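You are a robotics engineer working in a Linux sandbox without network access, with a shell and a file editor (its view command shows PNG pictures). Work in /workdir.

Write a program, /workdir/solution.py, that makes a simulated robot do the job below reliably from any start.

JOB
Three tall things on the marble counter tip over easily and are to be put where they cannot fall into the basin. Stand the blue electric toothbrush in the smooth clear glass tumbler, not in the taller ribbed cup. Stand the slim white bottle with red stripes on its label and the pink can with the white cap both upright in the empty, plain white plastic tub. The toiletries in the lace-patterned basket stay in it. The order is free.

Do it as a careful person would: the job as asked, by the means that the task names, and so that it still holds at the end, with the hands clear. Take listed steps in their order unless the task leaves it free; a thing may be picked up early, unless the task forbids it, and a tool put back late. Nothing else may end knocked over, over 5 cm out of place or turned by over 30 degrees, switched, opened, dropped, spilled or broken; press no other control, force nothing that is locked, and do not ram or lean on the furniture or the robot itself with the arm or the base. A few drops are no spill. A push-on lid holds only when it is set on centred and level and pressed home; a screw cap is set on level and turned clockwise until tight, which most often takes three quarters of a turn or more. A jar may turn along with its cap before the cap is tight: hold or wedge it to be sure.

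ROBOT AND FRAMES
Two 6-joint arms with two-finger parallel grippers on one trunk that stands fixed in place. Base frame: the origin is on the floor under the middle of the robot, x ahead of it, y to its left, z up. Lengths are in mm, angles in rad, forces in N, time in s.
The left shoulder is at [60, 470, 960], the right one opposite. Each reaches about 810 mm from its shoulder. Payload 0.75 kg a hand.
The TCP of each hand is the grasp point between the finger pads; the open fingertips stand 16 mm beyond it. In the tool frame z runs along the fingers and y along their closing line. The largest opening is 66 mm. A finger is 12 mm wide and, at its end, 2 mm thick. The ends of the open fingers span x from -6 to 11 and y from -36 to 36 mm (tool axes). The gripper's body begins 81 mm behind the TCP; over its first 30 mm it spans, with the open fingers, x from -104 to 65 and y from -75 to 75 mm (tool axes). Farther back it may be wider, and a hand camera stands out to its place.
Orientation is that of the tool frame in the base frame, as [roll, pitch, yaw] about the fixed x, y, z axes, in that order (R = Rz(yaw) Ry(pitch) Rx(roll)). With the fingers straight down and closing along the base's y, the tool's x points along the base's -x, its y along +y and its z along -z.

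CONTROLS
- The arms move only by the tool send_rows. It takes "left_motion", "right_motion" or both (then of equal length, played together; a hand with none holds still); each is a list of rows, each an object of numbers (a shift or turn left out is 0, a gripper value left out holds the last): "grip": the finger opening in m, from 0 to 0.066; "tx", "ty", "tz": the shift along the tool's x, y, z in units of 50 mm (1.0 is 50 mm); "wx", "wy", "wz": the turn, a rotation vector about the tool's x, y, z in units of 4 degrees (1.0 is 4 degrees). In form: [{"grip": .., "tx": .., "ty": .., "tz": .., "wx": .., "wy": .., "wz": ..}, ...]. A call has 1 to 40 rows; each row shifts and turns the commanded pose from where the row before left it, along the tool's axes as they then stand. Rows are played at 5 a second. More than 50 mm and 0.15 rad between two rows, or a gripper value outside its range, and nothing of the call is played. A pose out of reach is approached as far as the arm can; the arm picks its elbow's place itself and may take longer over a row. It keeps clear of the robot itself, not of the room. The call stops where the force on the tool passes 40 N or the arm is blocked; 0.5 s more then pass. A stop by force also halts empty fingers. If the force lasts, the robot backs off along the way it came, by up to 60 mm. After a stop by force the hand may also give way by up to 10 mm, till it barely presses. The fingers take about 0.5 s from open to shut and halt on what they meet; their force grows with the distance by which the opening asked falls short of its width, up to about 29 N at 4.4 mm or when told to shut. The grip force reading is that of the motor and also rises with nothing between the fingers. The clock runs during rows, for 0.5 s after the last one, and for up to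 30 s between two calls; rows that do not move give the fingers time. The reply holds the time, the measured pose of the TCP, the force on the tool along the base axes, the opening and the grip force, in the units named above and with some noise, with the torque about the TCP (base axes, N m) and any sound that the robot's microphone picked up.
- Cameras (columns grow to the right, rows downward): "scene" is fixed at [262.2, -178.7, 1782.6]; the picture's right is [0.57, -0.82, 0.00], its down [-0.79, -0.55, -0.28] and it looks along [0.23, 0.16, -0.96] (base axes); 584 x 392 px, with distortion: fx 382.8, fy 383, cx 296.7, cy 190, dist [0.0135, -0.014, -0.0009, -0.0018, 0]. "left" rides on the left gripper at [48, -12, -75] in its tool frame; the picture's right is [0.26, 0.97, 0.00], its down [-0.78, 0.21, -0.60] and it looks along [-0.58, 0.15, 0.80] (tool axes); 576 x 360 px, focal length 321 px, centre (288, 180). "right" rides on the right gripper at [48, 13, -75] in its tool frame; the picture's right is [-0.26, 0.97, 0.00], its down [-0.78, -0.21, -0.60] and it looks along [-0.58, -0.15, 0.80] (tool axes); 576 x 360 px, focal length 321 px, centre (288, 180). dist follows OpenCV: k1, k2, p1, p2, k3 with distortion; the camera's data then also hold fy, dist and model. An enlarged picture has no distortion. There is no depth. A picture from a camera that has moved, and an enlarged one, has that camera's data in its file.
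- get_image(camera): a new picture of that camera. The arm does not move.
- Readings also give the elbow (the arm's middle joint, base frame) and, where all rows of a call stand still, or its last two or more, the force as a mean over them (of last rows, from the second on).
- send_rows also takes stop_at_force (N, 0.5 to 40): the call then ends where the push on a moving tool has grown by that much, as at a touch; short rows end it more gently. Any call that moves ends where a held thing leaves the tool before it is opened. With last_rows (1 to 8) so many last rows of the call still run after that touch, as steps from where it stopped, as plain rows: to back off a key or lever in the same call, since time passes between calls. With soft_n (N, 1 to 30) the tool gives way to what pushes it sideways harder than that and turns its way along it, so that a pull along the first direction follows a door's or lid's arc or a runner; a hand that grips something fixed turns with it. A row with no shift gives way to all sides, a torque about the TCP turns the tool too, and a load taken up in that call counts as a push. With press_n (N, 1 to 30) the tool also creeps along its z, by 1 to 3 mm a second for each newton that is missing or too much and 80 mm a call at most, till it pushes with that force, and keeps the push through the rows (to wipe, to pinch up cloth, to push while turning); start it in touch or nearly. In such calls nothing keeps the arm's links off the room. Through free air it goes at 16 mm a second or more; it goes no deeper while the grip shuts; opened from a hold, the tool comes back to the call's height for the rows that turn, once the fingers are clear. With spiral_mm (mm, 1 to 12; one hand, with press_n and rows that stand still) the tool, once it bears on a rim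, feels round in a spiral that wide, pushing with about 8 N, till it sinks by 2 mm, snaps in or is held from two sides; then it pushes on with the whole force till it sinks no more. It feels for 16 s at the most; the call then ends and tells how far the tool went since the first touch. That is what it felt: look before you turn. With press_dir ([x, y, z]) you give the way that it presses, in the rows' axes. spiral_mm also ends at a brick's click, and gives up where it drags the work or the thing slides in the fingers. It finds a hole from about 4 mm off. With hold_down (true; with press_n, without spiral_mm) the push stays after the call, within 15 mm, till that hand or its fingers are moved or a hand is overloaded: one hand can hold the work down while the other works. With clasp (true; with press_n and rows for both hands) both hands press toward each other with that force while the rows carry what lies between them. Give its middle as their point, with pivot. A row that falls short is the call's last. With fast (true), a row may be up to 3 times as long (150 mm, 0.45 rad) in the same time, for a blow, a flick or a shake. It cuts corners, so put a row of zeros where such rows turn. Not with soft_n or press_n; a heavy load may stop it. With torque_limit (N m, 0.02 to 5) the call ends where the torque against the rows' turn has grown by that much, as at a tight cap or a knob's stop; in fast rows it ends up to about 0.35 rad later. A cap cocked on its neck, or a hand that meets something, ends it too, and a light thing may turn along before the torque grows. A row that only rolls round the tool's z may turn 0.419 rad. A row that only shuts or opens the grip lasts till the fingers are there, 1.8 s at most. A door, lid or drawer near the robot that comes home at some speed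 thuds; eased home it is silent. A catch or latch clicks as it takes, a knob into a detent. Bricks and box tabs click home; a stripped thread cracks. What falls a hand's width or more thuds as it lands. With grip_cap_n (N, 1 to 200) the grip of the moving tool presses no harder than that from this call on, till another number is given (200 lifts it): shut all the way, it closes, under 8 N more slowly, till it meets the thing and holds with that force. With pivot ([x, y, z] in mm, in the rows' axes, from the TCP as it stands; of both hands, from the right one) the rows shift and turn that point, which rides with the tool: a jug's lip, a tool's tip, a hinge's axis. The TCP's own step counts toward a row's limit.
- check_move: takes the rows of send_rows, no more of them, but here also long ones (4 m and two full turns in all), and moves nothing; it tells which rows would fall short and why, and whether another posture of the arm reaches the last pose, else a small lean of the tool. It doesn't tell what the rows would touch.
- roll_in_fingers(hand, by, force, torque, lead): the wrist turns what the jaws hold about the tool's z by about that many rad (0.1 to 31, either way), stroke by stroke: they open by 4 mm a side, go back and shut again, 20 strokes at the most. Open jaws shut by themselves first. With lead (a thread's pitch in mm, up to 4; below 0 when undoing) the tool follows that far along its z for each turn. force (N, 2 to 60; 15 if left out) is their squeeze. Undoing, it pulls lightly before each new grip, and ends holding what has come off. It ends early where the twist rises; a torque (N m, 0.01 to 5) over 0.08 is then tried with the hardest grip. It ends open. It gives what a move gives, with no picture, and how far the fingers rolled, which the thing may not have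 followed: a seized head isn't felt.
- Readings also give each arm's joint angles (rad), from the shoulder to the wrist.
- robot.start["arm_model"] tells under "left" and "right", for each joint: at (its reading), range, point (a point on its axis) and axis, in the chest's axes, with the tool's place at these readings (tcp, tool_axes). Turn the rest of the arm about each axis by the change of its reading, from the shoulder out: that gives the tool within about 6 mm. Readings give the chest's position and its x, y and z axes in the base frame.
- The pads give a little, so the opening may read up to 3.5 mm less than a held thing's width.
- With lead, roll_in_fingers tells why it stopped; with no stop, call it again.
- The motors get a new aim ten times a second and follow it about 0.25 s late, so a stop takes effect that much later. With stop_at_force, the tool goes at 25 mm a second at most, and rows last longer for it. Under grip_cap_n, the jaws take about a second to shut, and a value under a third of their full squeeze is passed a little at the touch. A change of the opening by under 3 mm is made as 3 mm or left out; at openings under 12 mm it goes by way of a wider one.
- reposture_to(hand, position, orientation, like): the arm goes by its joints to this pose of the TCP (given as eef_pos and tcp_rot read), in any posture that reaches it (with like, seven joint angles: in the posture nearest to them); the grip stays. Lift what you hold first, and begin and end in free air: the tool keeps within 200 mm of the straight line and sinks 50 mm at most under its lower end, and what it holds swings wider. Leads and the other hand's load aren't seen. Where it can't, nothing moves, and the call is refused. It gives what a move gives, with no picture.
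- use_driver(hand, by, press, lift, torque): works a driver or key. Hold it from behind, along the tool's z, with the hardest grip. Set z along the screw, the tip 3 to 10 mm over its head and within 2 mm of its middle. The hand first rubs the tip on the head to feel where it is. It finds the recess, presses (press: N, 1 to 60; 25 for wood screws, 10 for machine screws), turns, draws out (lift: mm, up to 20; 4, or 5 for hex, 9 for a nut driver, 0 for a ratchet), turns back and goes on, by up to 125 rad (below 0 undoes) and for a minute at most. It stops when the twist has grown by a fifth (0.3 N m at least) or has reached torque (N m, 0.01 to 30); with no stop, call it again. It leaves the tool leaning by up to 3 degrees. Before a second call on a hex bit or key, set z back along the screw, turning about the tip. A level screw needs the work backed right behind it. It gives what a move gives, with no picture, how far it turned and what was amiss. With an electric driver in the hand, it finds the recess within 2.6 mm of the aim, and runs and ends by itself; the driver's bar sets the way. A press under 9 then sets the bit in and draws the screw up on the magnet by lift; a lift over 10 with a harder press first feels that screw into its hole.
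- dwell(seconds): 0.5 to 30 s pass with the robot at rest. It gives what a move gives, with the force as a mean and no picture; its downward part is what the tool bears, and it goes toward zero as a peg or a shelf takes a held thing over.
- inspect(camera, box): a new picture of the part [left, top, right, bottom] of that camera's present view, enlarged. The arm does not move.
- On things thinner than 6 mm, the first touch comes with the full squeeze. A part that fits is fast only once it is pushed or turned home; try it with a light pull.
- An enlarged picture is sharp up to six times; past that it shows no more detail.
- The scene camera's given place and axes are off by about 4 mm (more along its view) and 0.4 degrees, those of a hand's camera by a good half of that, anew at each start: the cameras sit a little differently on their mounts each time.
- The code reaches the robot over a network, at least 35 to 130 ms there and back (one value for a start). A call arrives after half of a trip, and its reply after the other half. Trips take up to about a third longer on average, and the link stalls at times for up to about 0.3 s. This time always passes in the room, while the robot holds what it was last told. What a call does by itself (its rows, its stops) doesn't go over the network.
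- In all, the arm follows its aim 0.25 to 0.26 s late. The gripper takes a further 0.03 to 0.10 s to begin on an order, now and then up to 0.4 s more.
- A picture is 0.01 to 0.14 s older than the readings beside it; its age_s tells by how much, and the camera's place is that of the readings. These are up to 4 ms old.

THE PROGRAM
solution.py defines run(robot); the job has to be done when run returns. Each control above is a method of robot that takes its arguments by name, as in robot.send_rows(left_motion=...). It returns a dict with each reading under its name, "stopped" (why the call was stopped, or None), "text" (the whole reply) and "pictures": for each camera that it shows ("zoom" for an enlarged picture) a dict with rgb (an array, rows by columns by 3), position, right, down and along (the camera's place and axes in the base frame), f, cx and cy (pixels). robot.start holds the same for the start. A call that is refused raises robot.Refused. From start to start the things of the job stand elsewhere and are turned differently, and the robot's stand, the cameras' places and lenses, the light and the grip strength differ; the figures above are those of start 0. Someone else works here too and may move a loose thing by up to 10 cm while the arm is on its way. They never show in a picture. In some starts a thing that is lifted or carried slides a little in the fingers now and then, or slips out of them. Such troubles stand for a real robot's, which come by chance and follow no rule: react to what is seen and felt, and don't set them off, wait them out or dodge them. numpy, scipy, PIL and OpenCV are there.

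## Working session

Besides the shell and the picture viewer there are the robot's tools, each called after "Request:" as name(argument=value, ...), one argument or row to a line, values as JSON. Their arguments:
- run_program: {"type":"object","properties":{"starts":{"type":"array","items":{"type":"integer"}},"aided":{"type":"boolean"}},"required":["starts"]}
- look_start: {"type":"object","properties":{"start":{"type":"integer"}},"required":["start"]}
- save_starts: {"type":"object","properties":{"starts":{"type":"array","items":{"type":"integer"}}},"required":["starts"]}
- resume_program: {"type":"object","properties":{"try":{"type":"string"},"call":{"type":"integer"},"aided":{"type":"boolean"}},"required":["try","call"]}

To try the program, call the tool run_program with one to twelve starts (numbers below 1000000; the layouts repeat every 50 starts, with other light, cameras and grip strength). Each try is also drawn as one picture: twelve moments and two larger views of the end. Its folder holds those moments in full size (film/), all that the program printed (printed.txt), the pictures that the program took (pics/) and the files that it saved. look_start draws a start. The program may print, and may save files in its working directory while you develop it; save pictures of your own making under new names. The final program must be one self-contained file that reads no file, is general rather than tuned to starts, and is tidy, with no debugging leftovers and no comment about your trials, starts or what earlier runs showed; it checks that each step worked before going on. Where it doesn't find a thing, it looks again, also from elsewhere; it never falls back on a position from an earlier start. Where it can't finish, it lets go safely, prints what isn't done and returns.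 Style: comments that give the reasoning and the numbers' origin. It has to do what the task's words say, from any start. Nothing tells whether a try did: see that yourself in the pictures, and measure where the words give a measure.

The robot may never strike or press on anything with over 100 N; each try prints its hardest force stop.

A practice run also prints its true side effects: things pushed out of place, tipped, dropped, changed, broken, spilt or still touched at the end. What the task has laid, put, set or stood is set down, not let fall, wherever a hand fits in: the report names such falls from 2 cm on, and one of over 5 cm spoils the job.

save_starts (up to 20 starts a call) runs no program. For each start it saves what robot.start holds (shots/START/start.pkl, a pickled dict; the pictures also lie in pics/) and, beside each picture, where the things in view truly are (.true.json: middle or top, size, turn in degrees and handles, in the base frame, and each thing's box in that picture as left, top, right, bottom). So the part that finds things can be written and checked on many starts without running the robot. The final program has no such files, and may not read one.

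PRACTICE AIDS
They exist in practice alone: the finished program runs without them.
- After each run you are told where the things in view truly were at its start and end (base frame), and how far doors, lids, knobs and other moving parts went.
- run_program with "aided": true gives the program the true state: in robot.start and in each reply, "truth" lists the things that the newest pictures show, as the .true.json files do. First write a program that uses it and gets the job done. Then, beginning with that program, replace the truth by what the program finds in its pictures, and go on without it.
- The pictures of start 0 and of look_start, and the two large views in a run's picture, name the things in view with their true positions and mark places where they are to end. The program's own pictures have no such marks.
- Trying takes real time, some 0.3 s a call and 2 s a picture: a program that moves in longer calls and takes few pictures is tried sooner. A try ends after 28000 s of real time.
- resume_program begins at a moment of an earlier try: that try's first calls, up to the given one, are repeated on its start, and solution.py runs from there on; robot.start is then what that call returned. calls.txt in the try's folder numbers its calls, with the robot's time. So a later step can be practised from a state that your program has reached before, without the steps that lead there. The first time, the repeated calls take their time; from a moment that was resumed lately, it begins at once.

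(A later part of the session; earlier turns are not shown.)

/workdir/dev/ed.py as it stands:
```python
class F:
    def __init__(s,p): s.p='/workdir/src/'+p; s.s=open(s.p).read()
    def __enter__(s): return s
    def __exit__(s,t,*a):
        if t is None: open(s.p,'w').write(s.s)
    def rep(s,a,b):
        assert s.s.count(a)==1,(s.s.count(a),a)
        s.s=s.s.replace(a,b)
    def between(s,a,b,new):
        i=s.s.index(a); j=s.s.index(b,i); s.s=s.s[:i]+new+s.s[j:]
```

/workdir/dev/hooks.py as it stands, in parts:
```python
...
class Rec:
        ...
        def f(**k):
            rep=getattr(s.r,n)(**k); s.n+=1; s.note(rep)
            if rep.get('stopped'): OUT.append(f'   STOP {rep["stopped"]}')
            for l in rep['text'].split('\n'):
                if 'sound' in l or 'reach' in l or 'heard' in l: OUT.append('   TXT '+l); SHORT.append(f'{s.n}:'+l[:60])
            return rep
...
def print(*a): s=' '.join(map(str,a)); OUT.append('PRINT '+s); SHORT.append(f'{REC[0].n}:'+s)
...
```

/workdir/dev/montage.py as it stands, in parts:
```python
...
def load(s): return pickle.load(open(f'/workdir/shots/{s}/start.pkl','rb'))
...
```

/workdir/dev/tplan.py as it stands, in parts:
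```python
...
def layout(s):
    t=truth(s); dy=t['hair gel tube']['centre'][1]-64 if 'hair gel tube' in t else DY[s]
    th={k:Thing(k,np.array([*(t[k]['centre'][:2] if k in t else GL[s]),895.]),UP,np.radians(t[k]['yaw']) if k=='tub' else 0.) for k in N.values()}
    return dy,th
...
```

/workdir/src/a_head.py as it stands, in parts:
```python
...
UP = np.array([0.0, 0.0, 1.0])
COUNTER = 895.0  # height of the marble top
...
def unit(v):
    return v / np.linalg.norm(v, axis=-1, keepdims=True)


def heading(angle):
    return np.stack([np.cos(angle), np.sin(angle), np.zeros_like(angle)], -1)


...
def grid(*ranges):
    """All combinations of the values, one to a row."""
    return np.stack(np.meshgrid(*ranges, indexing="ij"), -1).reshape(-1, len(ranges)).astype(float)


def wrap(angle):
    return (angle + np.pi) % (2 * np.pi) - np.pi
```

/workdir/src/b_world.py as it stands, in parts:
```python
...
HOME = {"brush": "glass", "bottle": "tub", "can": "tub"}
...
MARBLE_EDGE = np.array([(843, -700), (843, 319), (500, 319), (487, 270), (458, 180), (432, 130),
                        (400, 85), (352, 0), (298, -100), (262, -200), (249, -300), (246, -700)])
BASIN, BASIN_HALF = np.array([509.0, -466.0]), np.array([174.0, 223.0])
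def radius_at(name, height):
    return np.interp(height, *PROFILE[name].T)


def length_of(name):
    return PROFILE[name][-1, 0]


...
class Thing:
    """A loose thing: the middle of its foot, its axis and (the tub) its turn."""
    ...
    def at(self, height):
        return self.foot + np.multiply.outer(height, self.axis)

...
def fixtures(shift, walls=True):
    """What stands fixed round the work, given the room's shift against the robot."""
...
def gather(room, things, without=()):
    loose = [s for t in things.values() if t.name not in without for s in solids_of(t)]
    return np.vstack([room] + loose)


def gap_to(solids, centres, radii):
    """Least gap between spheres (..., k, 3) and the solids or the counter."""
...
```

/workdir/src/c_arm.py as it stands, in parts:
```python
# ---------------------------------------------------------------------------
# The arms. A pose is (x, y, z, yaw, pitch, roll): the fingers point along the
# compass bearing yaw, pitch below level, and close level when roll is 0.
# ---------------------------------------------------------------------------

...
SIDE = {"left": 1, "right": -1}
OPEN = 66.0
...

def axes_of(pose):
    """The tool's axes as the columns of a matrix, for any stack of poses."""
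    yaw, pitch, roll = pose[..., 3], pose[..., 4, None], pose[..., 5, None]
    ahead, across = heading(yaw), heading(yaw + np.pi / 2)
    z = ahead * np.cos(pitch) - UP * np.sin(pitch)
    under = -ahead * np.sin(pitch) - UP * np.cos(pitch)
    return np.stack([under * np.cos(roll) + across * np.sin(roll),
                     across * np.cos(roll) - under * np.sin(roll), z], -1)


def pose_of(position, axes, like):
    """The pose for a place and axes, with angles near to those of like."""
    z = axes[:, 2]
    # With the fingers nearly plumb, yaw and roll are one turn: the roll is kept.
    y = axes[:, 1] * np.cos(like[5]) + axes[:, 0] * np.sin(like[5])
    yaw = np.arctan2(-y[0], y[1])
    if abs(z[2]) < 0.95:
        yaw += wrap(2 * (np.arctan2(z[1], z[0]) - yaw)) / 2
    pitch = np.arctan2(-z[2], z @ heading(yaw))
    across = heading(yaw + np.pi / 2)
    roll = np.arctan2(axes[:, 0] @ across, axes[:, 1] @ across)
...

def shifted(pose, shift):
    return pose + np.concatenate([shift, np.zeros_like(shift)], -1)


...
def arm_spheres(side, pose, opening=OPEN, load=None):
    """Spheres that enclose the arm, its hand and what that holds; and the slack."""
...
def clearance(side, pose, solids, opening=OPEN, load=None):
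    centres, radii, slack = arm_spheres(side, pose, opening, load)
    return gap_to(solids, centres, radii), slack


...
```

View /workdir/runs/012_start52/film.png

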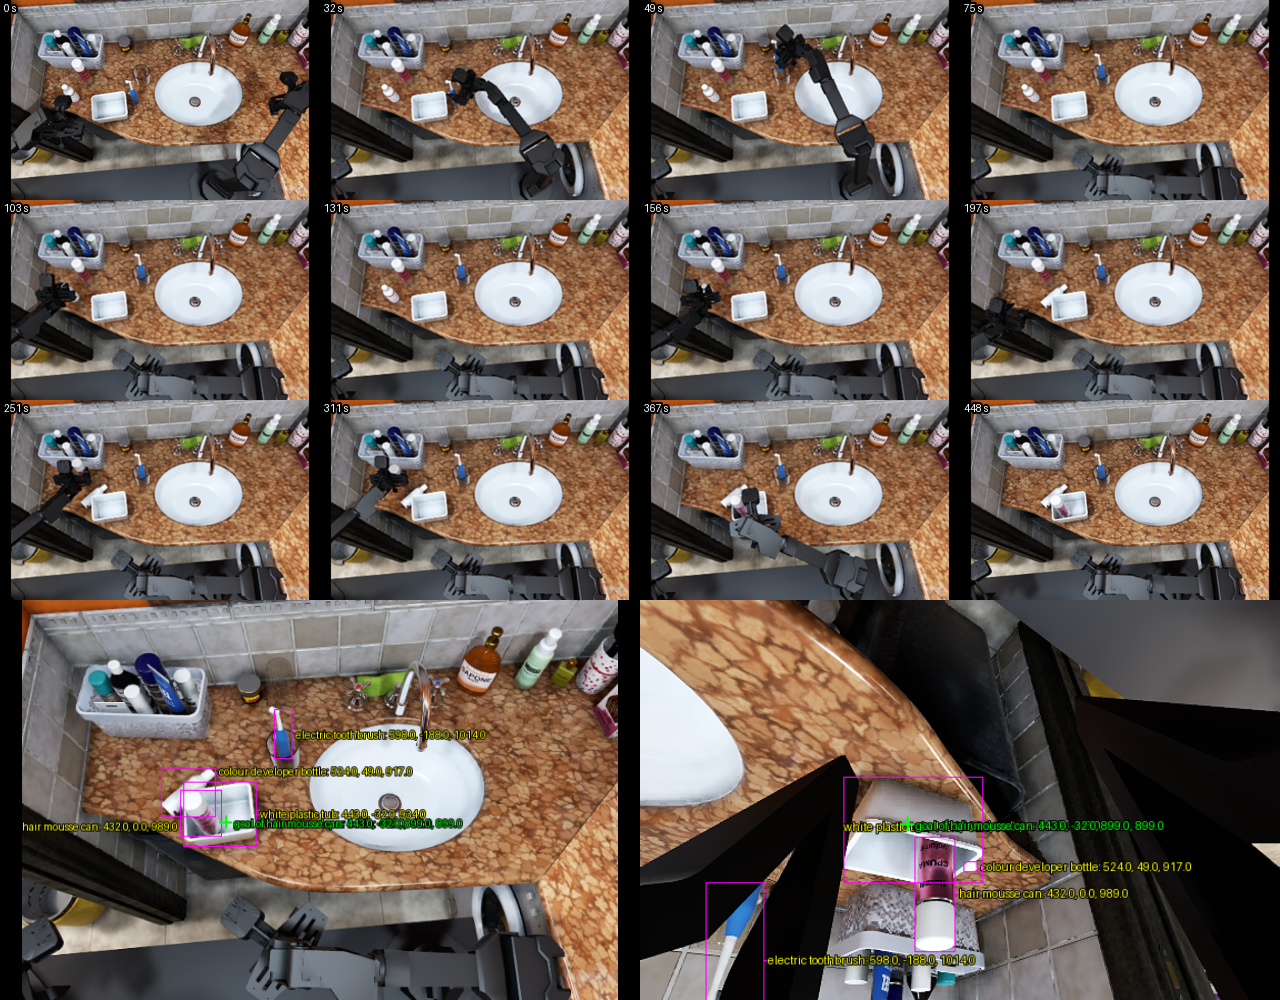

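```bash
cd /workdir/dev; awk '/JOB can/{c++} c==2' ../runs/012_start29/trace.txt | grep -v "approach\|^sight\|^glass\|^brush\|^can\|^bottle" | sed 's/  */ /g; s/ T\[.*tilt/ tilt/' | cut -c1-190 | head -44; echo; grep -B7 -A3 "STOP" ../runs/012_start30/trace.txt ../runs/012_start56/trace.txt -h| grep -v "^sight\|^glass\|^brush\|^can\|^bottle" | sed 's/  */ /g; s/ T\[.*tilt/ tilt/' | cut -c1-170
```

```text
JOB can right 0.26 [ 672.1 -150.6 1035. ] [30. 42.] [ 436.7 -77.4 1039. ] 0.00 tilt 0 z[895.0, 1075.0]
way 43.58 [216. 43.6] tilt 0 z[895.0, 1075.0]
tub 0.99 tub@[465.6 -66.2 895. ] ax[0. 0.] yaw90 False tilt 0 z[895.0, 973.0]
 94 t141.5 shut [ 672.6 -152.5 1031.8 29.3 42.1 -4.2] lead[0.7 2.5 1. ] w45.0 F[-24.0, -11.8, -1.1] tilt 1 z[895.0, 1076.0]
 95 t143.3 rise [ 665.7 -155.1 1031.9 29.6 44.5 -3.9] lead[-3.4 -0.5 30.9] w45.0 F[24.4, 12.5, -0.2] tilt 1 z[895.0, 1075.0]
 96 t145.1 rise [ 662.3 -157.1 1055.1 29.2 43. -4.2] lead[-4.1 -1.5 37.6] w45.0 F[6.5, 3.4, -7.9] tilt 1 z[918.0, 1099.0]
hold 0.29 0.19 [ 1.1 -0.6 -1.2] 45.00 tilt 1 z[918.0, 1099.0]
way 12.56 [12.6 26.1] tilt 1 z[918.0, 1099.0]
 98 t147.0 carried [ 646.7 -143.9 1059.7 31.2 45.4 -3.8] lead[-2.1 1.6 22.5] w45.0 F[-11.4, -6.9, -12.3] 5 25 tilt 1 z[922.0, 1104.0]
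hold 0.29 0.33 [ 0.4 -0.7 -0.5] 45.00 tilt 1 z[922.0, 1104.0]
way 16.43 [17.3 26.1] tilt 1 z[922.0, 1104.0]
 100 t148.9 carried [ 629.5 -130.5 1089.8 33.8 46.2 -3.7] lead[-0. 3.8 6.7] w45.0 F[-23.9, -14.9, -13.2] 10 31 tilt 2 z[952.0, 1134.0]
hold 0.29 0.30 [ 0.6 -0.8 -0.7] 45.00 tilt 2 z[952.0, 1134.0]
way 12.28 [22.8 26.1] tilt 2 z[952.0, 1134.0]
 102 t151.4 carried [ 604. -113.7 1090.5 34.2 48.5 -3.6] lead[-6.5 -2.9 28.4] w45.0 F[30.0, 19.0, 6.8] 8 20 tilt 4 z[952.0, 1136.0]
hold 0.30 0.20 [ 1.1 -0.7 -1.2] 45.00 tilt 5 z[952.0, 1136.0]
tub 0.96 tub@[465.6 -66.3 895. ] ax[0. 0.] yaw91 False tilt 0 z[895.0, 973.0]
way 8.72 [12.5 26.1] tilt 5 z[952.0, 1136.0]
 105 t154.8 carried [ 581. -107.3 1100.2 36.1 51.4 -3.4] lead[-6.5 -1.8 34. ] w45.0 F[1.0, -0.7, -11.6] 9 27 tilt 7 z[961.0, 1147.0]
hold 0.29 0.18 [ 0.9 -0.7 -1.1] 45.00 tilt 7 z[961.0, 1147.0]
tub 0.94 tub@[465.6 -66.3 895. ] ax[0. 0.] yaw91 False tilt 0 z[895.0, 973.0]
way -3.87 [-2.2 26.1] tilt 7 z[961.0, 1148.0]
 108 t157.2 carried [ 568. -107. 1101.5 36.1 53.8 -3.7] lead[-7.1 -1.7 27.1] w45.0 F[18.7, 12.0, 2.2] 3 16 tilt 10 z[961.0, 1149.0]
hold 0.28 -0.31 [ 1.5 -0.6 -1.7] 45.00 tilt 10 z[961.0, 1149.0]
tub 0.94 tub@[455.8 -64.9 895. ] ax[0. 0.] yaw86 False tilt 0 z[895.0, 973.0]
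way -3.63 [-3.6 24.7] tilt 10 z[961.0, 1149.0]
 110 t157.2 carried [ 567.8 -106.6 1101.3 36.7 54. -3.2] lead[-6.9 -2. 27.3] w45.0 F[18.7, 12.0, 2.2] 0 15 tilt 10 z[961.0, 1149.0]
hold 0.27 -0.45 [ 0.2 -1.3 -0.3] 45.00 tilt 10 z[961.0, 1150.0]
tub 0.94 tub@[455.4 -64.9 895. ] ax[0. 0.] yaw85 False tilt 0 z[895.0, 973.0]
way -3.69 [-3.7 24.7] tilt 10 z[962.0, 1150.0]
 113 t161.4 carried [ 551. -106.3 1107.3 36.7 56.2 -3.7] lead[-6.2 -3.2 25.7] w45.0 F[26.5, 19.6, 9.7] 4 17 tilt 12 z[967.0, 1156.0]
hold 0.27 0.34 [ 0.9 -0.9 -1. ] 45.00 tilt 12 z[967.0, 1156.0]
tub 0.90 tub@[445.8 -62.7 895. ] ax[0. 0.] yaw81 False tilt 0 z[895.0, 973.0]
way -2.01 [-2. 23.1] tilt 12 z[967.0, 1156.0]
 115 t161.4 carried [ 551. -106.2 1107.7 37.4 56.3 -3.2] lead[-6.2 -3.3 25.2] w45.0 F[26.5, 19.6, 9.7] 0 19 tilt 12 z[967.0, 1156.0]
hold 0.26 -0.25 [-0.1 -1.6 0.1] 45.00 tilt 12 z[967.0, 1156.0]
tub 0.91 tub@[445.4 -62.7 895. ] ax[0. 0.] yaw81 False tilt 0 z[895.0, 973.0]
way -1.48 [-1.5 23.1] tilt 12 z[967.0, 1156.0]
 118 t165.6 carried [ 535.8 -113.2 1113.4 37.8 58. -3.5] lead[-6. -2.2 24.5] w45.0 F[13.1, 10.0, 0.5] 6 19 tilt 14 z[973.0, 1163.0]
hold 0.27 0.24 [ 1.2 -0.7 -1.3] 45.00 tilt 14 z[973.0, 1163.0]
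tub 0.91 tub@[445.7 -62.7 895. ] ax[0. 0.] yaw81 False tilt 0 z[895.0, 973.0]
way 1.81 [ 1.8 23.1] tilt 14 z[973.0, 1163.0]
 121 t170.7 carried [ 415.1 -67.7 1131. 13.7 43.5 -6. ] lead[ 0.5 -3.4 13.2] w44.5 F[8.1, 13.3, 6.7] 119 12 tilt 1 z[993.0, 1174.0]
hold 0.30 0.52 [ 1.1 -0.5 -1.2] 44.50 tilt 1 z[993.0, 1174.0]

 61 t90.8 approach [ 686.1 -175.5 1047.9 52.4 29.9 -0.3] lead[-1.7 4.1 2.1] w66.1 F[-27.1, -8.7, -5.2] [10. 15.5 -6.8 0.1 0.1 0.3] tilt 0 z[895.0, 1075.0]
 63 t92.8 approach [ 696.8 -159.1 1040.7 53. 30.2 0.2] lead[-2.4 3.2 2.4] w66.1 F[-31.1, -9.3, -5.4] [-1.2 0.4 0.1 -0.5 -0.2 -0.2] tilt 0 z[895.0, 1075.0]
 64 t96.6 shut [ 696.8 -156.7 1041.4 52.5 30. 0. ] lead[-2.4 0.8 1.8] w42.9 F[13.4, 2.7, 7.6] tilt 1 z[895.0, 1076.0]
 65 t98.4 rise [ 691.3 -159.5 1042.2 52.9 32. 0.9] lead[-7. 0.3 31. ] w42.9 F[33.9, 10.0, 1.6] tilt 1 z[895.0, 1076.0]
 66 t100.2 rise [ 687.7 -159.5 1061.4 53.2 31.3 1.4] lead[-7.9 -0.3 41. ] w42.9 F[4.6, 1.4, -9.4] tilt 2 z[914.0, 1095.0]
 STOP stopped in row 4 (right hand): the force on the tool passed its limit at 40 N (the readings are from after the stop); the commanded pose is now the measured one
TROUBLE the right arm was stopped: stopped in row 4 (right hand): the force on the tool passed its limit at 40 N (the readings are from after the stop); the commanded pos
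 68 t102.8 lower [ 692.4 -158.1 1062.9 52.6 30.3 0.1] lead[ 0.2 -0.9 -1.4] w42.9 F[-1.5, -0.1, 2.3] [-3.4 0.3 22.2 0.1 0.1 -0.1] 0.00 tilt 2 z[915.0, 1097.0]
 69 t104.2 lower [ 694.4 -157.6 1055.9 52.7 30.1 0.2] lead[ 0.7 -1.7 -3.2] w42.9 F[1.5, 1.3, 4.1] [-1.4 0.8 15.2 0.2 -0. -0. ] 0.00 tilt 2 z[908.0, 1090.0]
--
 65 t100.2 approach [ 682.5 -51.4 1031.2 37.2 24.3 0.5] lead[-0.8 0.4 -6.5] w65.9 F[-28.5, -17.7, -3.8] [-0.8 -1.5 0.4 0.3 -0.3 -0.4] tilt 0 z[895.0, 1075.0]
 66 t103.5 shut [ 682.7 -49.3 1032.4 38.9 23.7 1.4] lead[-1. -1.7 -7.7] w43.4 F[10.2, 4.5, 6.4] tilt 1 z[895.0, 1076.0]
 67 t105.3 rise [ 678.6 -53.1 1032.5 39.3 26. 1.6] lead[-4.4 -2.7 22.2] w43.2 F[14.6, 10.0, -3.1] tilt 2 z[895.0, 1076.0]
 68 t107.1 rise [ 676.4 -54.1 1046.6 38.6 25.7 1.5] lead[-5.6 -2.6 38. ] w43.2 F[0.8, -0.4, -11.2] tilt 2 z[909.0, 1090.0]
 69 t108.5 rise [ 675. -51.4 1061.9 39.4 23.9 1.7] lead[-5.4 -5.3 38.5] w43.2 F[1.5, 1.8, -9.7] tilt 4 z[923.0, 1107.0]
hold 0.37 0.84 [ 1. 1.2 -1.9] 43.20 tilt 4 z[923.0, 1107.0]
way 19.77 [19.8 19.9] tilt 4 z[923.0, 1107.0]
 STOP stopped in row 3 (right hand): the force on the tool passed its limit at 40 N (the readings are from after the stop); the commanded pose is now the measured one
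PRINT the right arm was stopped: stopped in row 3 (right hand): the force on the tool passed its limit at 40 N (the readings are from after the stop); the commanded pose 
 71 t110.1 carried [ 672.6 -51.6 1069.4 39.4 23.3 1.5] lead[0. 0. 0.] w43.2 F[-3.0, -1.1, 1.0] 5 7 tilt 4 z[930.0, 1114.0]
hold 0.40 0.44 [ 1.4 1.2 -2.7] 43.20 tilt 4 z[930.0, 1114.0]
way 19.89 [27.3 19.9] tilt 4 z[930.0, 1114.0]
 STOP stopped in row 4 (right hand): the force on the tool passed its limit at 40 N (the readings are from after the stop); the commanded pose is now the measured one
PRINT the right arm was stopped: stopped in row 4 (right hand): the force on the tool passed its limit at 40 N (the readings are from after the stop); the commanded pose 
 73 t112.0 carried [ 664.4 -51.8 1051. 39.4 25.7 1.5] lead[0. 0. 0.] w43.2 F[-27.8, -15.8, -6.1] 5 6 tilt 2 z[913.0, 1095.0]
hold 0.34 0.58 [ 1.3 1.1 -2.5] 43.20 tilt 2 z[912.0, 1094.0]
```

```bash
cd /workdir/dev; cat tplan.py lib.py | head -70; ls ../shots | tr '\n' ' '; python - <<'EOF'
import pickle
s=pickle.load(open('/workdir/shots/0/start.pkl','rb'))
for j in s['arm_model']['left']['joints'] if 'joints' in s['arm_model']['left'] else [s['arm_model']['left']]: print(j)
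EOF
```

```text
from lib import *; loadlib('abcd',globals())
from geo import *
import time,sys
DY={7:0,8:0,9:0,13:50,14:0,15:0,20:50,22:-50,25:50,26:0,28:-50,30:-100,34:0}
GL={2:(596,-186),7:(585,-153),8:(547,-199),10:(586,-276),15:(594,-184),26:(560,-150),28:(600,-240)}
def layout(s):
    t=truth(s); dy=t['hair gel tube']['centre'][1]-64 if 'hair gel tube' in t else DY[s]
    th={k:Thing(k,np.array([*(t[k]['centre'][:2] if k in t else GL[s]),895.]),UP,np.radians(t[k]['yaw']) if k=='tub' else 0.) for k in N.values()}
    return dy,th
if __name__=='__main__':
  for s in [int(a) for a in sys.argv[1:]] or starts():
    dy,things=layout(s); room=fixtures([0,dy]); todo=list(HOME); out=f'{s:2d}'
    t0=time.time()
    while todo:
        J=plan(todo,room,things)
        if not J: out+=' NONE '+str(todo); break
        j=J[0]; sol=gather(room,things,[j.name]); al=gather(room,things)
        g1=min(clearance(j.side,backed_off(j.take,d),sol)[0] for d in (0,25,50,75)); g2=min(clearance(j.side,backed_off(j.put,d),sol,release_width(j.name))[0] for d in (0,25,50,75))
        R=axes_of(j.take); held=Thing(j.name,R.T@(-GRIP_HEIGHT[j.name]*UP),R.T@UP)
        r1=route(j.side,PARK[j.side],backed_off(j.take,STAND_OFF),al)[1]
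        h=HOME[j.name]
        r2=route(j.side,shifted(j.take,LIFT*UP),shifted(j.put,(RIM[h]-FLOOR[h]+HOVER)*UP),sol,46,load_spheres(held),False)[1]
        things[j.name]=Thing(j.name,j.put[:3]-GRIP_HEIGHT[j.name]*UP,UP)
        r3=route(j.side,backed_off(j.put,STAND_OFF),PARK[j.side],gather(room,things))[1]
        out+=f' | {j.name:6s} {j.side[0]} p{np.degrees(j.take[4]):.0f} y{np.degrees(j.take[3]):4.0f}{np.degrees(j.put[3]):4.0f} g{g1:3.0f}{g2:3.0f} r{r1:3.0f}{r2:3.0f}{r3:3.0f}'
        todo.remove(j.name)
    print(out,f'{time.time()-t0:.0f}s',flush=True)
import glob
def src(parts): return ''.join(open(f).read() for f in sorted(glob.glob('/workdir/src/[a-z]_*.py')) if f.split('/')[-1][0] in parts)
def loadlib(parts,g):
    for k in ('note','keep','trace'): g.setdefault(k,lambda *a:None)
    exec(compile(src(parts),'lib','exec'),g)
0 1 10 11 12 13 14 15 16 17 18 19 2 20 21 22 24 25 26 27 28 29 3 30 31 32 33 34 35 4 5 6 7 8 9 {'at': [1.08263, 0.55205, 0.0, 0.64472, -0.00157, 1.95878, 1.08071], 'range': [[-3.05433, 3.05433], [-1.81514, 1.22173], [0.0, 0.0], [0.03491, 3.10669], [-3.05433, 3.05433], [-1.8326, 2.19911], [-3.05433, 3.05433]], 'point': [[60.0, 470.0, -48.1], [60.0, 470.0, 0.0], [60.0, 470.0, 0.0], [157.6, 286.3, 224.2], [244.9, 121.8, 297.3], [288.6, 39.6, 333.8], [288.0, 41.0, 229.1]], 'axis': [[0.0, 0.0, -1.0], [0.8832, 0.4691, 0.0], [0.0, 0.0, 0.0], [0.8832, 0.4691, 0.0], [-0.4366, 0.8221, -0.3654], [0.8829, 0.4696, 0.0015], [0.0052, -0.0131, 0.9999]], 'slides': [False, False, False, False, False, False, False], 'tcp': [287.6, 42.2, 134.1], 'tool_axes': [[-1.0, 0.0004, 0.0045], [0.0005, 0.9999, 0.0131], [-0.0045, 0.0131, -0.9999]]}
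```

```bash
cd /workdir/dev; export PYTHONPATH=/workdir/dev; cp -r ../src /tmp/src_012; cat > /tmp/e3.py <<'EOF'
from ed import F
with F('c_arm.py') as f:
    f.rep('''# The arms. A pose is (x, y, z, yaw, pitch, roll): the fingers point along the
# compass bearing yaw, pitch below level, and close level when roll is 0.
''','''# The arms. A pose is (x, y, z, yaw, pitch, bank): the fingers point along the
# compass bearing yaw, pitch below level, and their closing line slopes by bank.
''')
    f.between('def axes_of','def shifted','''def axes_of(pose):
    """The tool's axes as the columns of a matrix, for any stack of poses."""
    yaw, pitch, bank = pose[..., 3], pose[..., 4, None], pose[..., 5, None]
    ahead, left = heading(yaw), heading(yaw + np.pi / 2)
    over = UP * np.cos(bank) - left * np.sin(bank)
    return np.stack([-ahead * np.sin(pitch) - over * np.cos(pitch),
                     left * np.cos(bank) + UP * np.sin(bank),
                     ahead * np.cos(pitch) - over * np.sin(pitch)], -1)


def pose_of(position, axes, like):
    """The pose for a place and axes, with angles near to those of like."""
    x, y, z = np.moveaxis(axes, -1, 0)
    angles = np.stack([np.arctan2(-y[..., 0], y[..., 1]), np.arctan2(-z[..., 2], -x[..., 2]),
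                       np.arcsin(y[..., 2])], -1)
    return np.concatenate([np.broadcast_to(position, angles.shape),
                           like[3:] + wrap(angles - like[3:])], -1)


''')
EOF
python /tmp/e3.py; cat > tlie.py <<'EOF'
from tplan import *
np.set_printoptions(suppress=True,linewidth=200,precision=2)
p=np.array([1,2,3,.4,1.9,-.3]); print(pose_of(p[:3],axes_of(p),p*0), np.linalg.det(axes_of(p)))
rng=np.random.default_rng(1)
HS={'bottle':(45,65,85),'can':(60,90,120),'brush':(50,120)}
def drops(s,n):
    dy,things=layout(s); room=fixtures([0,dy]); out=[]
    while len(out)<n:
        name=rng.choice(list(HOME)); a=heading(rng.uniform(-np.pi,np.pi)); t=rng.uniform(0,.7)
        c=things[name].foot*(1-t)+things[HOME[name]].foot*t+[*rng.normal(0,45,2),radius_at(name,50)]
        th=Thing(name,c-a*length_of(name)/2,a); sol=gather(room,things,[name]); hs=np.arange(10,length_of(name),10)
        if gap_to(sol,th.at(hs)+[0,0,1],radius_at(name,hs))<0: continue
        from_=np.interp(c[1]-dy,*MARBLE_EDGE[:1:-1,::-1].T)
        if c[0]<from_+20 or np.linalg.norm((c[:2]-[0,dy]-BASIN)/BASIN_HALF)<1.1: continue
        out.append((dy,{**things,name:th},th))
    return out
if __name__=='__main__':
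  res=[]
  for s in range(0,20):
    for dy,things,th in drops(s,6):
        sol=gather(fixtures([0,dy]),things,[th.name]); best={}
        P=np.radians(np.arange(-48,61,6)); B=np.radians(np.arange(-36,37,6))
        for side in SIDE:
          for h in HS[th.name]:
            g=grid(P,B); poses=np.zeros((len(g),6)); poses[:,:3]=th.at(h); poses[:,3]=np.arctan2(th.axis[1],th.axis[0]); poses[:,4]=np.pi/2+g[:,0]; poses[:,5]=g[:,1]
            z=axes_of(poses)[...,2]; n=unit(z-(z@th.axis)[:,None]*th.axis); w=unit(z+n)
            op=min(OPEN,2*radius_at(th.name,h)+20)
            st=np.stack([shifted(poses,-d*w-3*n) for d in (0,25,50,75)],1)
            gap,sl=clearance(side,st,sol,op); gap=gap.min(1); sl=sl.min(1)
            for key,m in (('p6',g[:,0]>0.1),('p0',g[:,0]>-0.01),('any',g[:,0]>-9)):
                ok=m&(sl>0); best[key]=max(best.get(key,-99),gap[ok].max() if ok.any() else -99)
        res.append([best[k] for k in('p6','p0','any')]+[list(HOME).index(th.name)])
  res=np.array(res)
  for thr in (-90,-4,-2,0,2): print(thr,(res[:,:3]>thr).mean(0),[ (res[res[:,3]==k,:3]>thr).mean(0) for k in range(3)])
EOF
python tlie.py
```

```text
Traceback (most recent call last):
  File "/workdir/dev/tlie.py", line 1, in <module>
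    from tplan import *
  File "/workdir/dev/tplan.py", line 1, in <module>
    from lib import *; loadlib('abcd',globals())
                       ~~~~~~~^^^^^^^^^^^^^^^^^^
  File "/workdir/dev/lib.py", line 5, in loadlib
    exec(compile(src(parts),'lib','exec'),g)
    ~~~~^^^^^^^^^^^^^^^^^^^^^^^^^^^^^^^^^^^^
  File "lib", line 9, in <module>
    return dy,th
    ^^^^^^
ModuleNotFoundError: No module named 'cv2'
```

```bash
cd /workdir/dev; echo $PYTHONPATH; time python tlie.py
```

```text
[ 1.   2.   3.   0.4  1.9 -0.3] 0.9999999999999998
-90 [0.87 0.91 0.99] [array([1., 1., 1.]), array([0.84, 0.9 , 1.  ]), array([0.74, 0.78, 0.96])]
-4 [0.55 0.59 0.73] [array([0.94, 0.94, 0.97]), array([0.52, 0.6 , 0.83]), array([0.04, 0.04, 0.13])]
-2 [0.5  0.52 0.67] [array([0.91, 0.91, 0.94]), array([0.44, 0.48, 0.73]), array([0.04, 0.04, 0.09])]
0 [0.44 0.47 0.62] [array([0.91, 0.91, 0.94]), array([0.33, 0.4 , 0.65]), array([0.04, 0.04, 0.04])]
2 [0.35 0.38 0.56] [array([0.71, 0.71, 0.88]), array([0.27, 0.32, 0.57]), array([0.04, 0.04, 0.04])]
real	0m4.931s
user	0m4.716s
sys	0m0.385s
```

```bash
cd /workdir/dev; sed -i 's/-d\*w-3\*n/-d*w-float(sys.argv[1])*n/; s/h)+20)/h)+float(sys.argv[2]))/' tlie.py; python tlie.py 8 20; python tlie.py 8 14; python tlie.py 10 14
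```

```text
[ 1.   2.   3.   0.4  1.9 -0.3] 0.9999999999999998
-90 [0.87 0.93 0.99] [array([1., 1., 1.]), array([0.84, 0.92, 1.  ]), array([0.74, 0.83, 0.96])]
-4 [0.61 0.66 0.81] [array([0.94, 0.94, 0.94]), array([0.59, 0.68, 0.9 ]), array([0.17, 0.17, 0.35])]
-2 [0.57 0.62 0.78] [array([0.91, 0.91, 0.94]), array([0.54, 0.63, 0.9 ]), array([0.13, 0.13, 0.22])]
0 [0.49 0.54 0.69] [array([0.91, 0.91, 0.94]), array([0.43, 0.52, 0.78]), array([0.04, 0.04, 0.09])]
2 [0.47 0.51 0.64] [array([0.91, 0.91, 0.94]), array([0.4 , 0.46, 0.7 ]), array([0.04, 0.04, 0.04])]
[ 1.   2.   3.   0.4  1.9 -0.3] 0.9999999999999998
-90 [0.87 0.93 0.99] [array([1., 1., 1.]), array([0.84, 0.92, 1.  ]), array([0.74, 0.83, 0.96])]
-4 [0.62 0.67 0.83] [array([0.97, 0.97, 0.97]), array([0.59, 0.68, 0.92]), array([0.17, 0.17, 0.39])]
-2 [0.59 0.64 0.8 ] [array([0.94, 0.94, 0.94]), array([0.57, 0.67, 0.9 ]), array([0.13, 0.13, 0.3 ])]
0 [0.53 0.59 0.74] [array([0.91, 0.91, 0.94]), array([0.46, 0.59, 0.84]), array([0.13, 0.13, 0.17])]
2 [0.49 0.53 0.67] [array([0.91, 0.91, 0.94]), array([0.43, 0.51, 0.75]), array([0.04, 0.04, 0.04])]
[ 1.   2.   3.   0.4  1.9 -0.3] 0.9999999999999998
-90 [0.88 0.93 0.99] [array([1., 1., 1.]), array([0.84, 0.92, 1.  ]), array([0.78, 0.83, 0.96])]
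-4 [0.62 0.68 0.83] [array([0.97, 0.97, 0.97]), array([0.6 , 0.71, 0.94]), array([0.13, 0.17, 0.35])]
-2 [0.58 0.63 0.79] [array([0.94, 0.94, 0.94]), array([0.57, 0.67, 0.9 ]), array([0.09, 0.09, 0.26])]
0 [0.57 0.62 0.77] [array([0.94, 0.94, 0.94]), array([0.54, 0.65, 0.89]), array([0.09, 0.09, 0.17])]
2 [0.51 0.57 0.72] [array([0.91, 0.91, 0.94]), array([0.44, 0.56, 0.83]), array([0.09, 0.09, 0.13])]
```

```bash
cd /workdir/dev; cat > tlie2.py <<'EOF'
from tlie import *
HS={'bottle':(30,50,70,90,127),'can':(40,65,90,115,140,160),'brush':(50,120,160)}
res=[]
for s in range(0,20):
    for dy,things,th in drops(s,8):
        sol=gather(fixtures([0,dy]),things,[th.name]); best={}; info=None
        P=np.radians(np.arange(-60,61,6)); B=np.radians(np.arange(-48,49,6))
        for side in SIDE:
          for h in HS[th.name]:
            g=grid(P,B); poses=np.zeros((len(g),6)); poses[:,:3]=th.at(h); poses[:,3]=np.arctan2(th.axis[1],th.axis[0]); poses[:,4]=np.pi/2+g[:,0]; poses[:,5]=g[:,1]
            z=axes_of(poses)[...,2]; n=unit(z-(z@th.axis)[:,None]*th.axis); w=unit(z+n)
            op=min(OPEN,2*radius_at(th.name,h)+16)
            st=np.stack([shifted(poses,-d*w-7*z) for d in (0,25,50,75)],1)
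            c,r,sl=arm_spheres(side,st,op); sl=sl.min(1)
            gc=(c[...,2]-COUNTER-r).min((-1,-2))
            so=sol.copy(); so[:,2]+=500; gs=gap_to(so,c+500*UP,r).min(1)
            gap=np.minimum(gc+4,gs)
            for key,m in (('p6',g[:,0]>0.1),('p0',g[:,0]>-0.01),('any',g[:,0]>-9)):
                ok=m&(sl>0); v=gap[ok].max() if ok.any() else -99
                if v>best.get(key,-100):
                    best[key]=v
                    if key=='any' and ok.any(): i=np.where(ok)[0][gap[ok].argmax()]; info=(side,h,np.degrees(g[i]).round(),gc[i].round(),gs[i].round())
        if th.name=='can' and s<8: print(s,th.at(90)[:2].round(),th.axis[:2],info)
        res.append([best[k] for k in('p6','p0','any')]+[list(HOME).index(th.name)])
res=np.array(res)
for thr in (-90,-4,-2,0,2): print(thr,(res[:,:3]>thr).mean(0),[ (res[res[:,3]==k,:3]>thr).mean(0) for k in range(3)])
EOF
python tlie2.py
```

```text
[ 1.   2.   3.   0.4  1.9 -0.3] 0.9999999999999998
1 [ 675. -111.] [-0.88 -0.47] ('right', 90, array([ 48., -18.]), np.float64(6.0), np.float64(-15.0))
1 [ 627. -108.] [-0.22  0.98] ('right', 140, array([-30., -30.]), np.float64(-3.0), np.float64(-8.0))
1 [ 631. -165.] [ 0.16 -0.99] ('right', 160, array([42., 18.]), np.float64(5.0), np.float64(19.0))
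2 [594.  -5.] [ 0.07 -1.  ] ('left', 65, array([-36.,  18.]), np.float64(3.0), np.float64(-8.0))
2 [611.  42.] [ 0. -1.] ('left', 115, array([-30.,  30.]), np.float64(-3.0), np.float64(-1.0))
2 [562. 108.] [-0.44 -0.9 ] ('left', 140, array([12., 30.]), np.float64(-3.0), np.float64(1.0))
4 [ 614. -137.] [1.   0.01] ('right', 160, array([-36.,  18.]), np.float64(3.0), np.float64(10.0))
4 [ 635. -207.] [ 0.62 -0.79] ('right', 115, array([ 6., 24.]), np.float64(0.0), np.float64(6.0))
4 [ 634. -136.] [ 1.   -0.02] ('right', 140, array([-36.,  18.]), np.float64(3.0), np.float64(7.0))
4 [ 658. -143.] [-0.06  1.  ] ('right', 40, array([-54., -18.]), np.float64(3.0), np.float64(12.0))
5 [638.  -8.] [ 0.94 -0.34] ('left', 90, array([-48., -30.]), np.float64(-3.0), np.float64(2.0))
6 [636. -98.] [-0.01  1.  ] ('right', 40, array([-60., -30.]), np.float64(-2.0), np.float64(1.0))
6 [ 633. -132.] [-0.2  -0.98] ('right', 160, array([36.,  0.]), np.float64(15.0), np.float64(20.0))
6 [631. -36.] [-0.65  0.76] ('left', 160, array([54.,  0.]), np.float64(-3.0), np.float64(-10.0))
-90 [0.94 0.96 1.  ] [array([1., 1., 1.]), array([0.94, 0.97, 1.  ]), array([0.86, 0.89, 1.  ])]
-4 [0.71 0.77 0.91] [array([0.98, 1.  , 1.  ]), array([0.72, 0.83, 1.  ]), array([0.26, 0.29, 0.57])]
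-2 [0.69 0.74 0.89] [array([0.98, 0.98, 1.  ]), array([0.71, 0.81, 1.  ]), array([0.23, 0.23, 0.49])]
0 [0.68 0.71 0.88] [array([0.98, 0.98, 1.  ]), array([0.67, 0.74, 1.  ]), array([0.23, 0.23, 0.46])]
2 [0.62 0.66 0.81] [array([0.96, 0.96, 0.98]), array([0.61, 0.69, 0.96]), array([0.11, 0.11, 0.26])]
```

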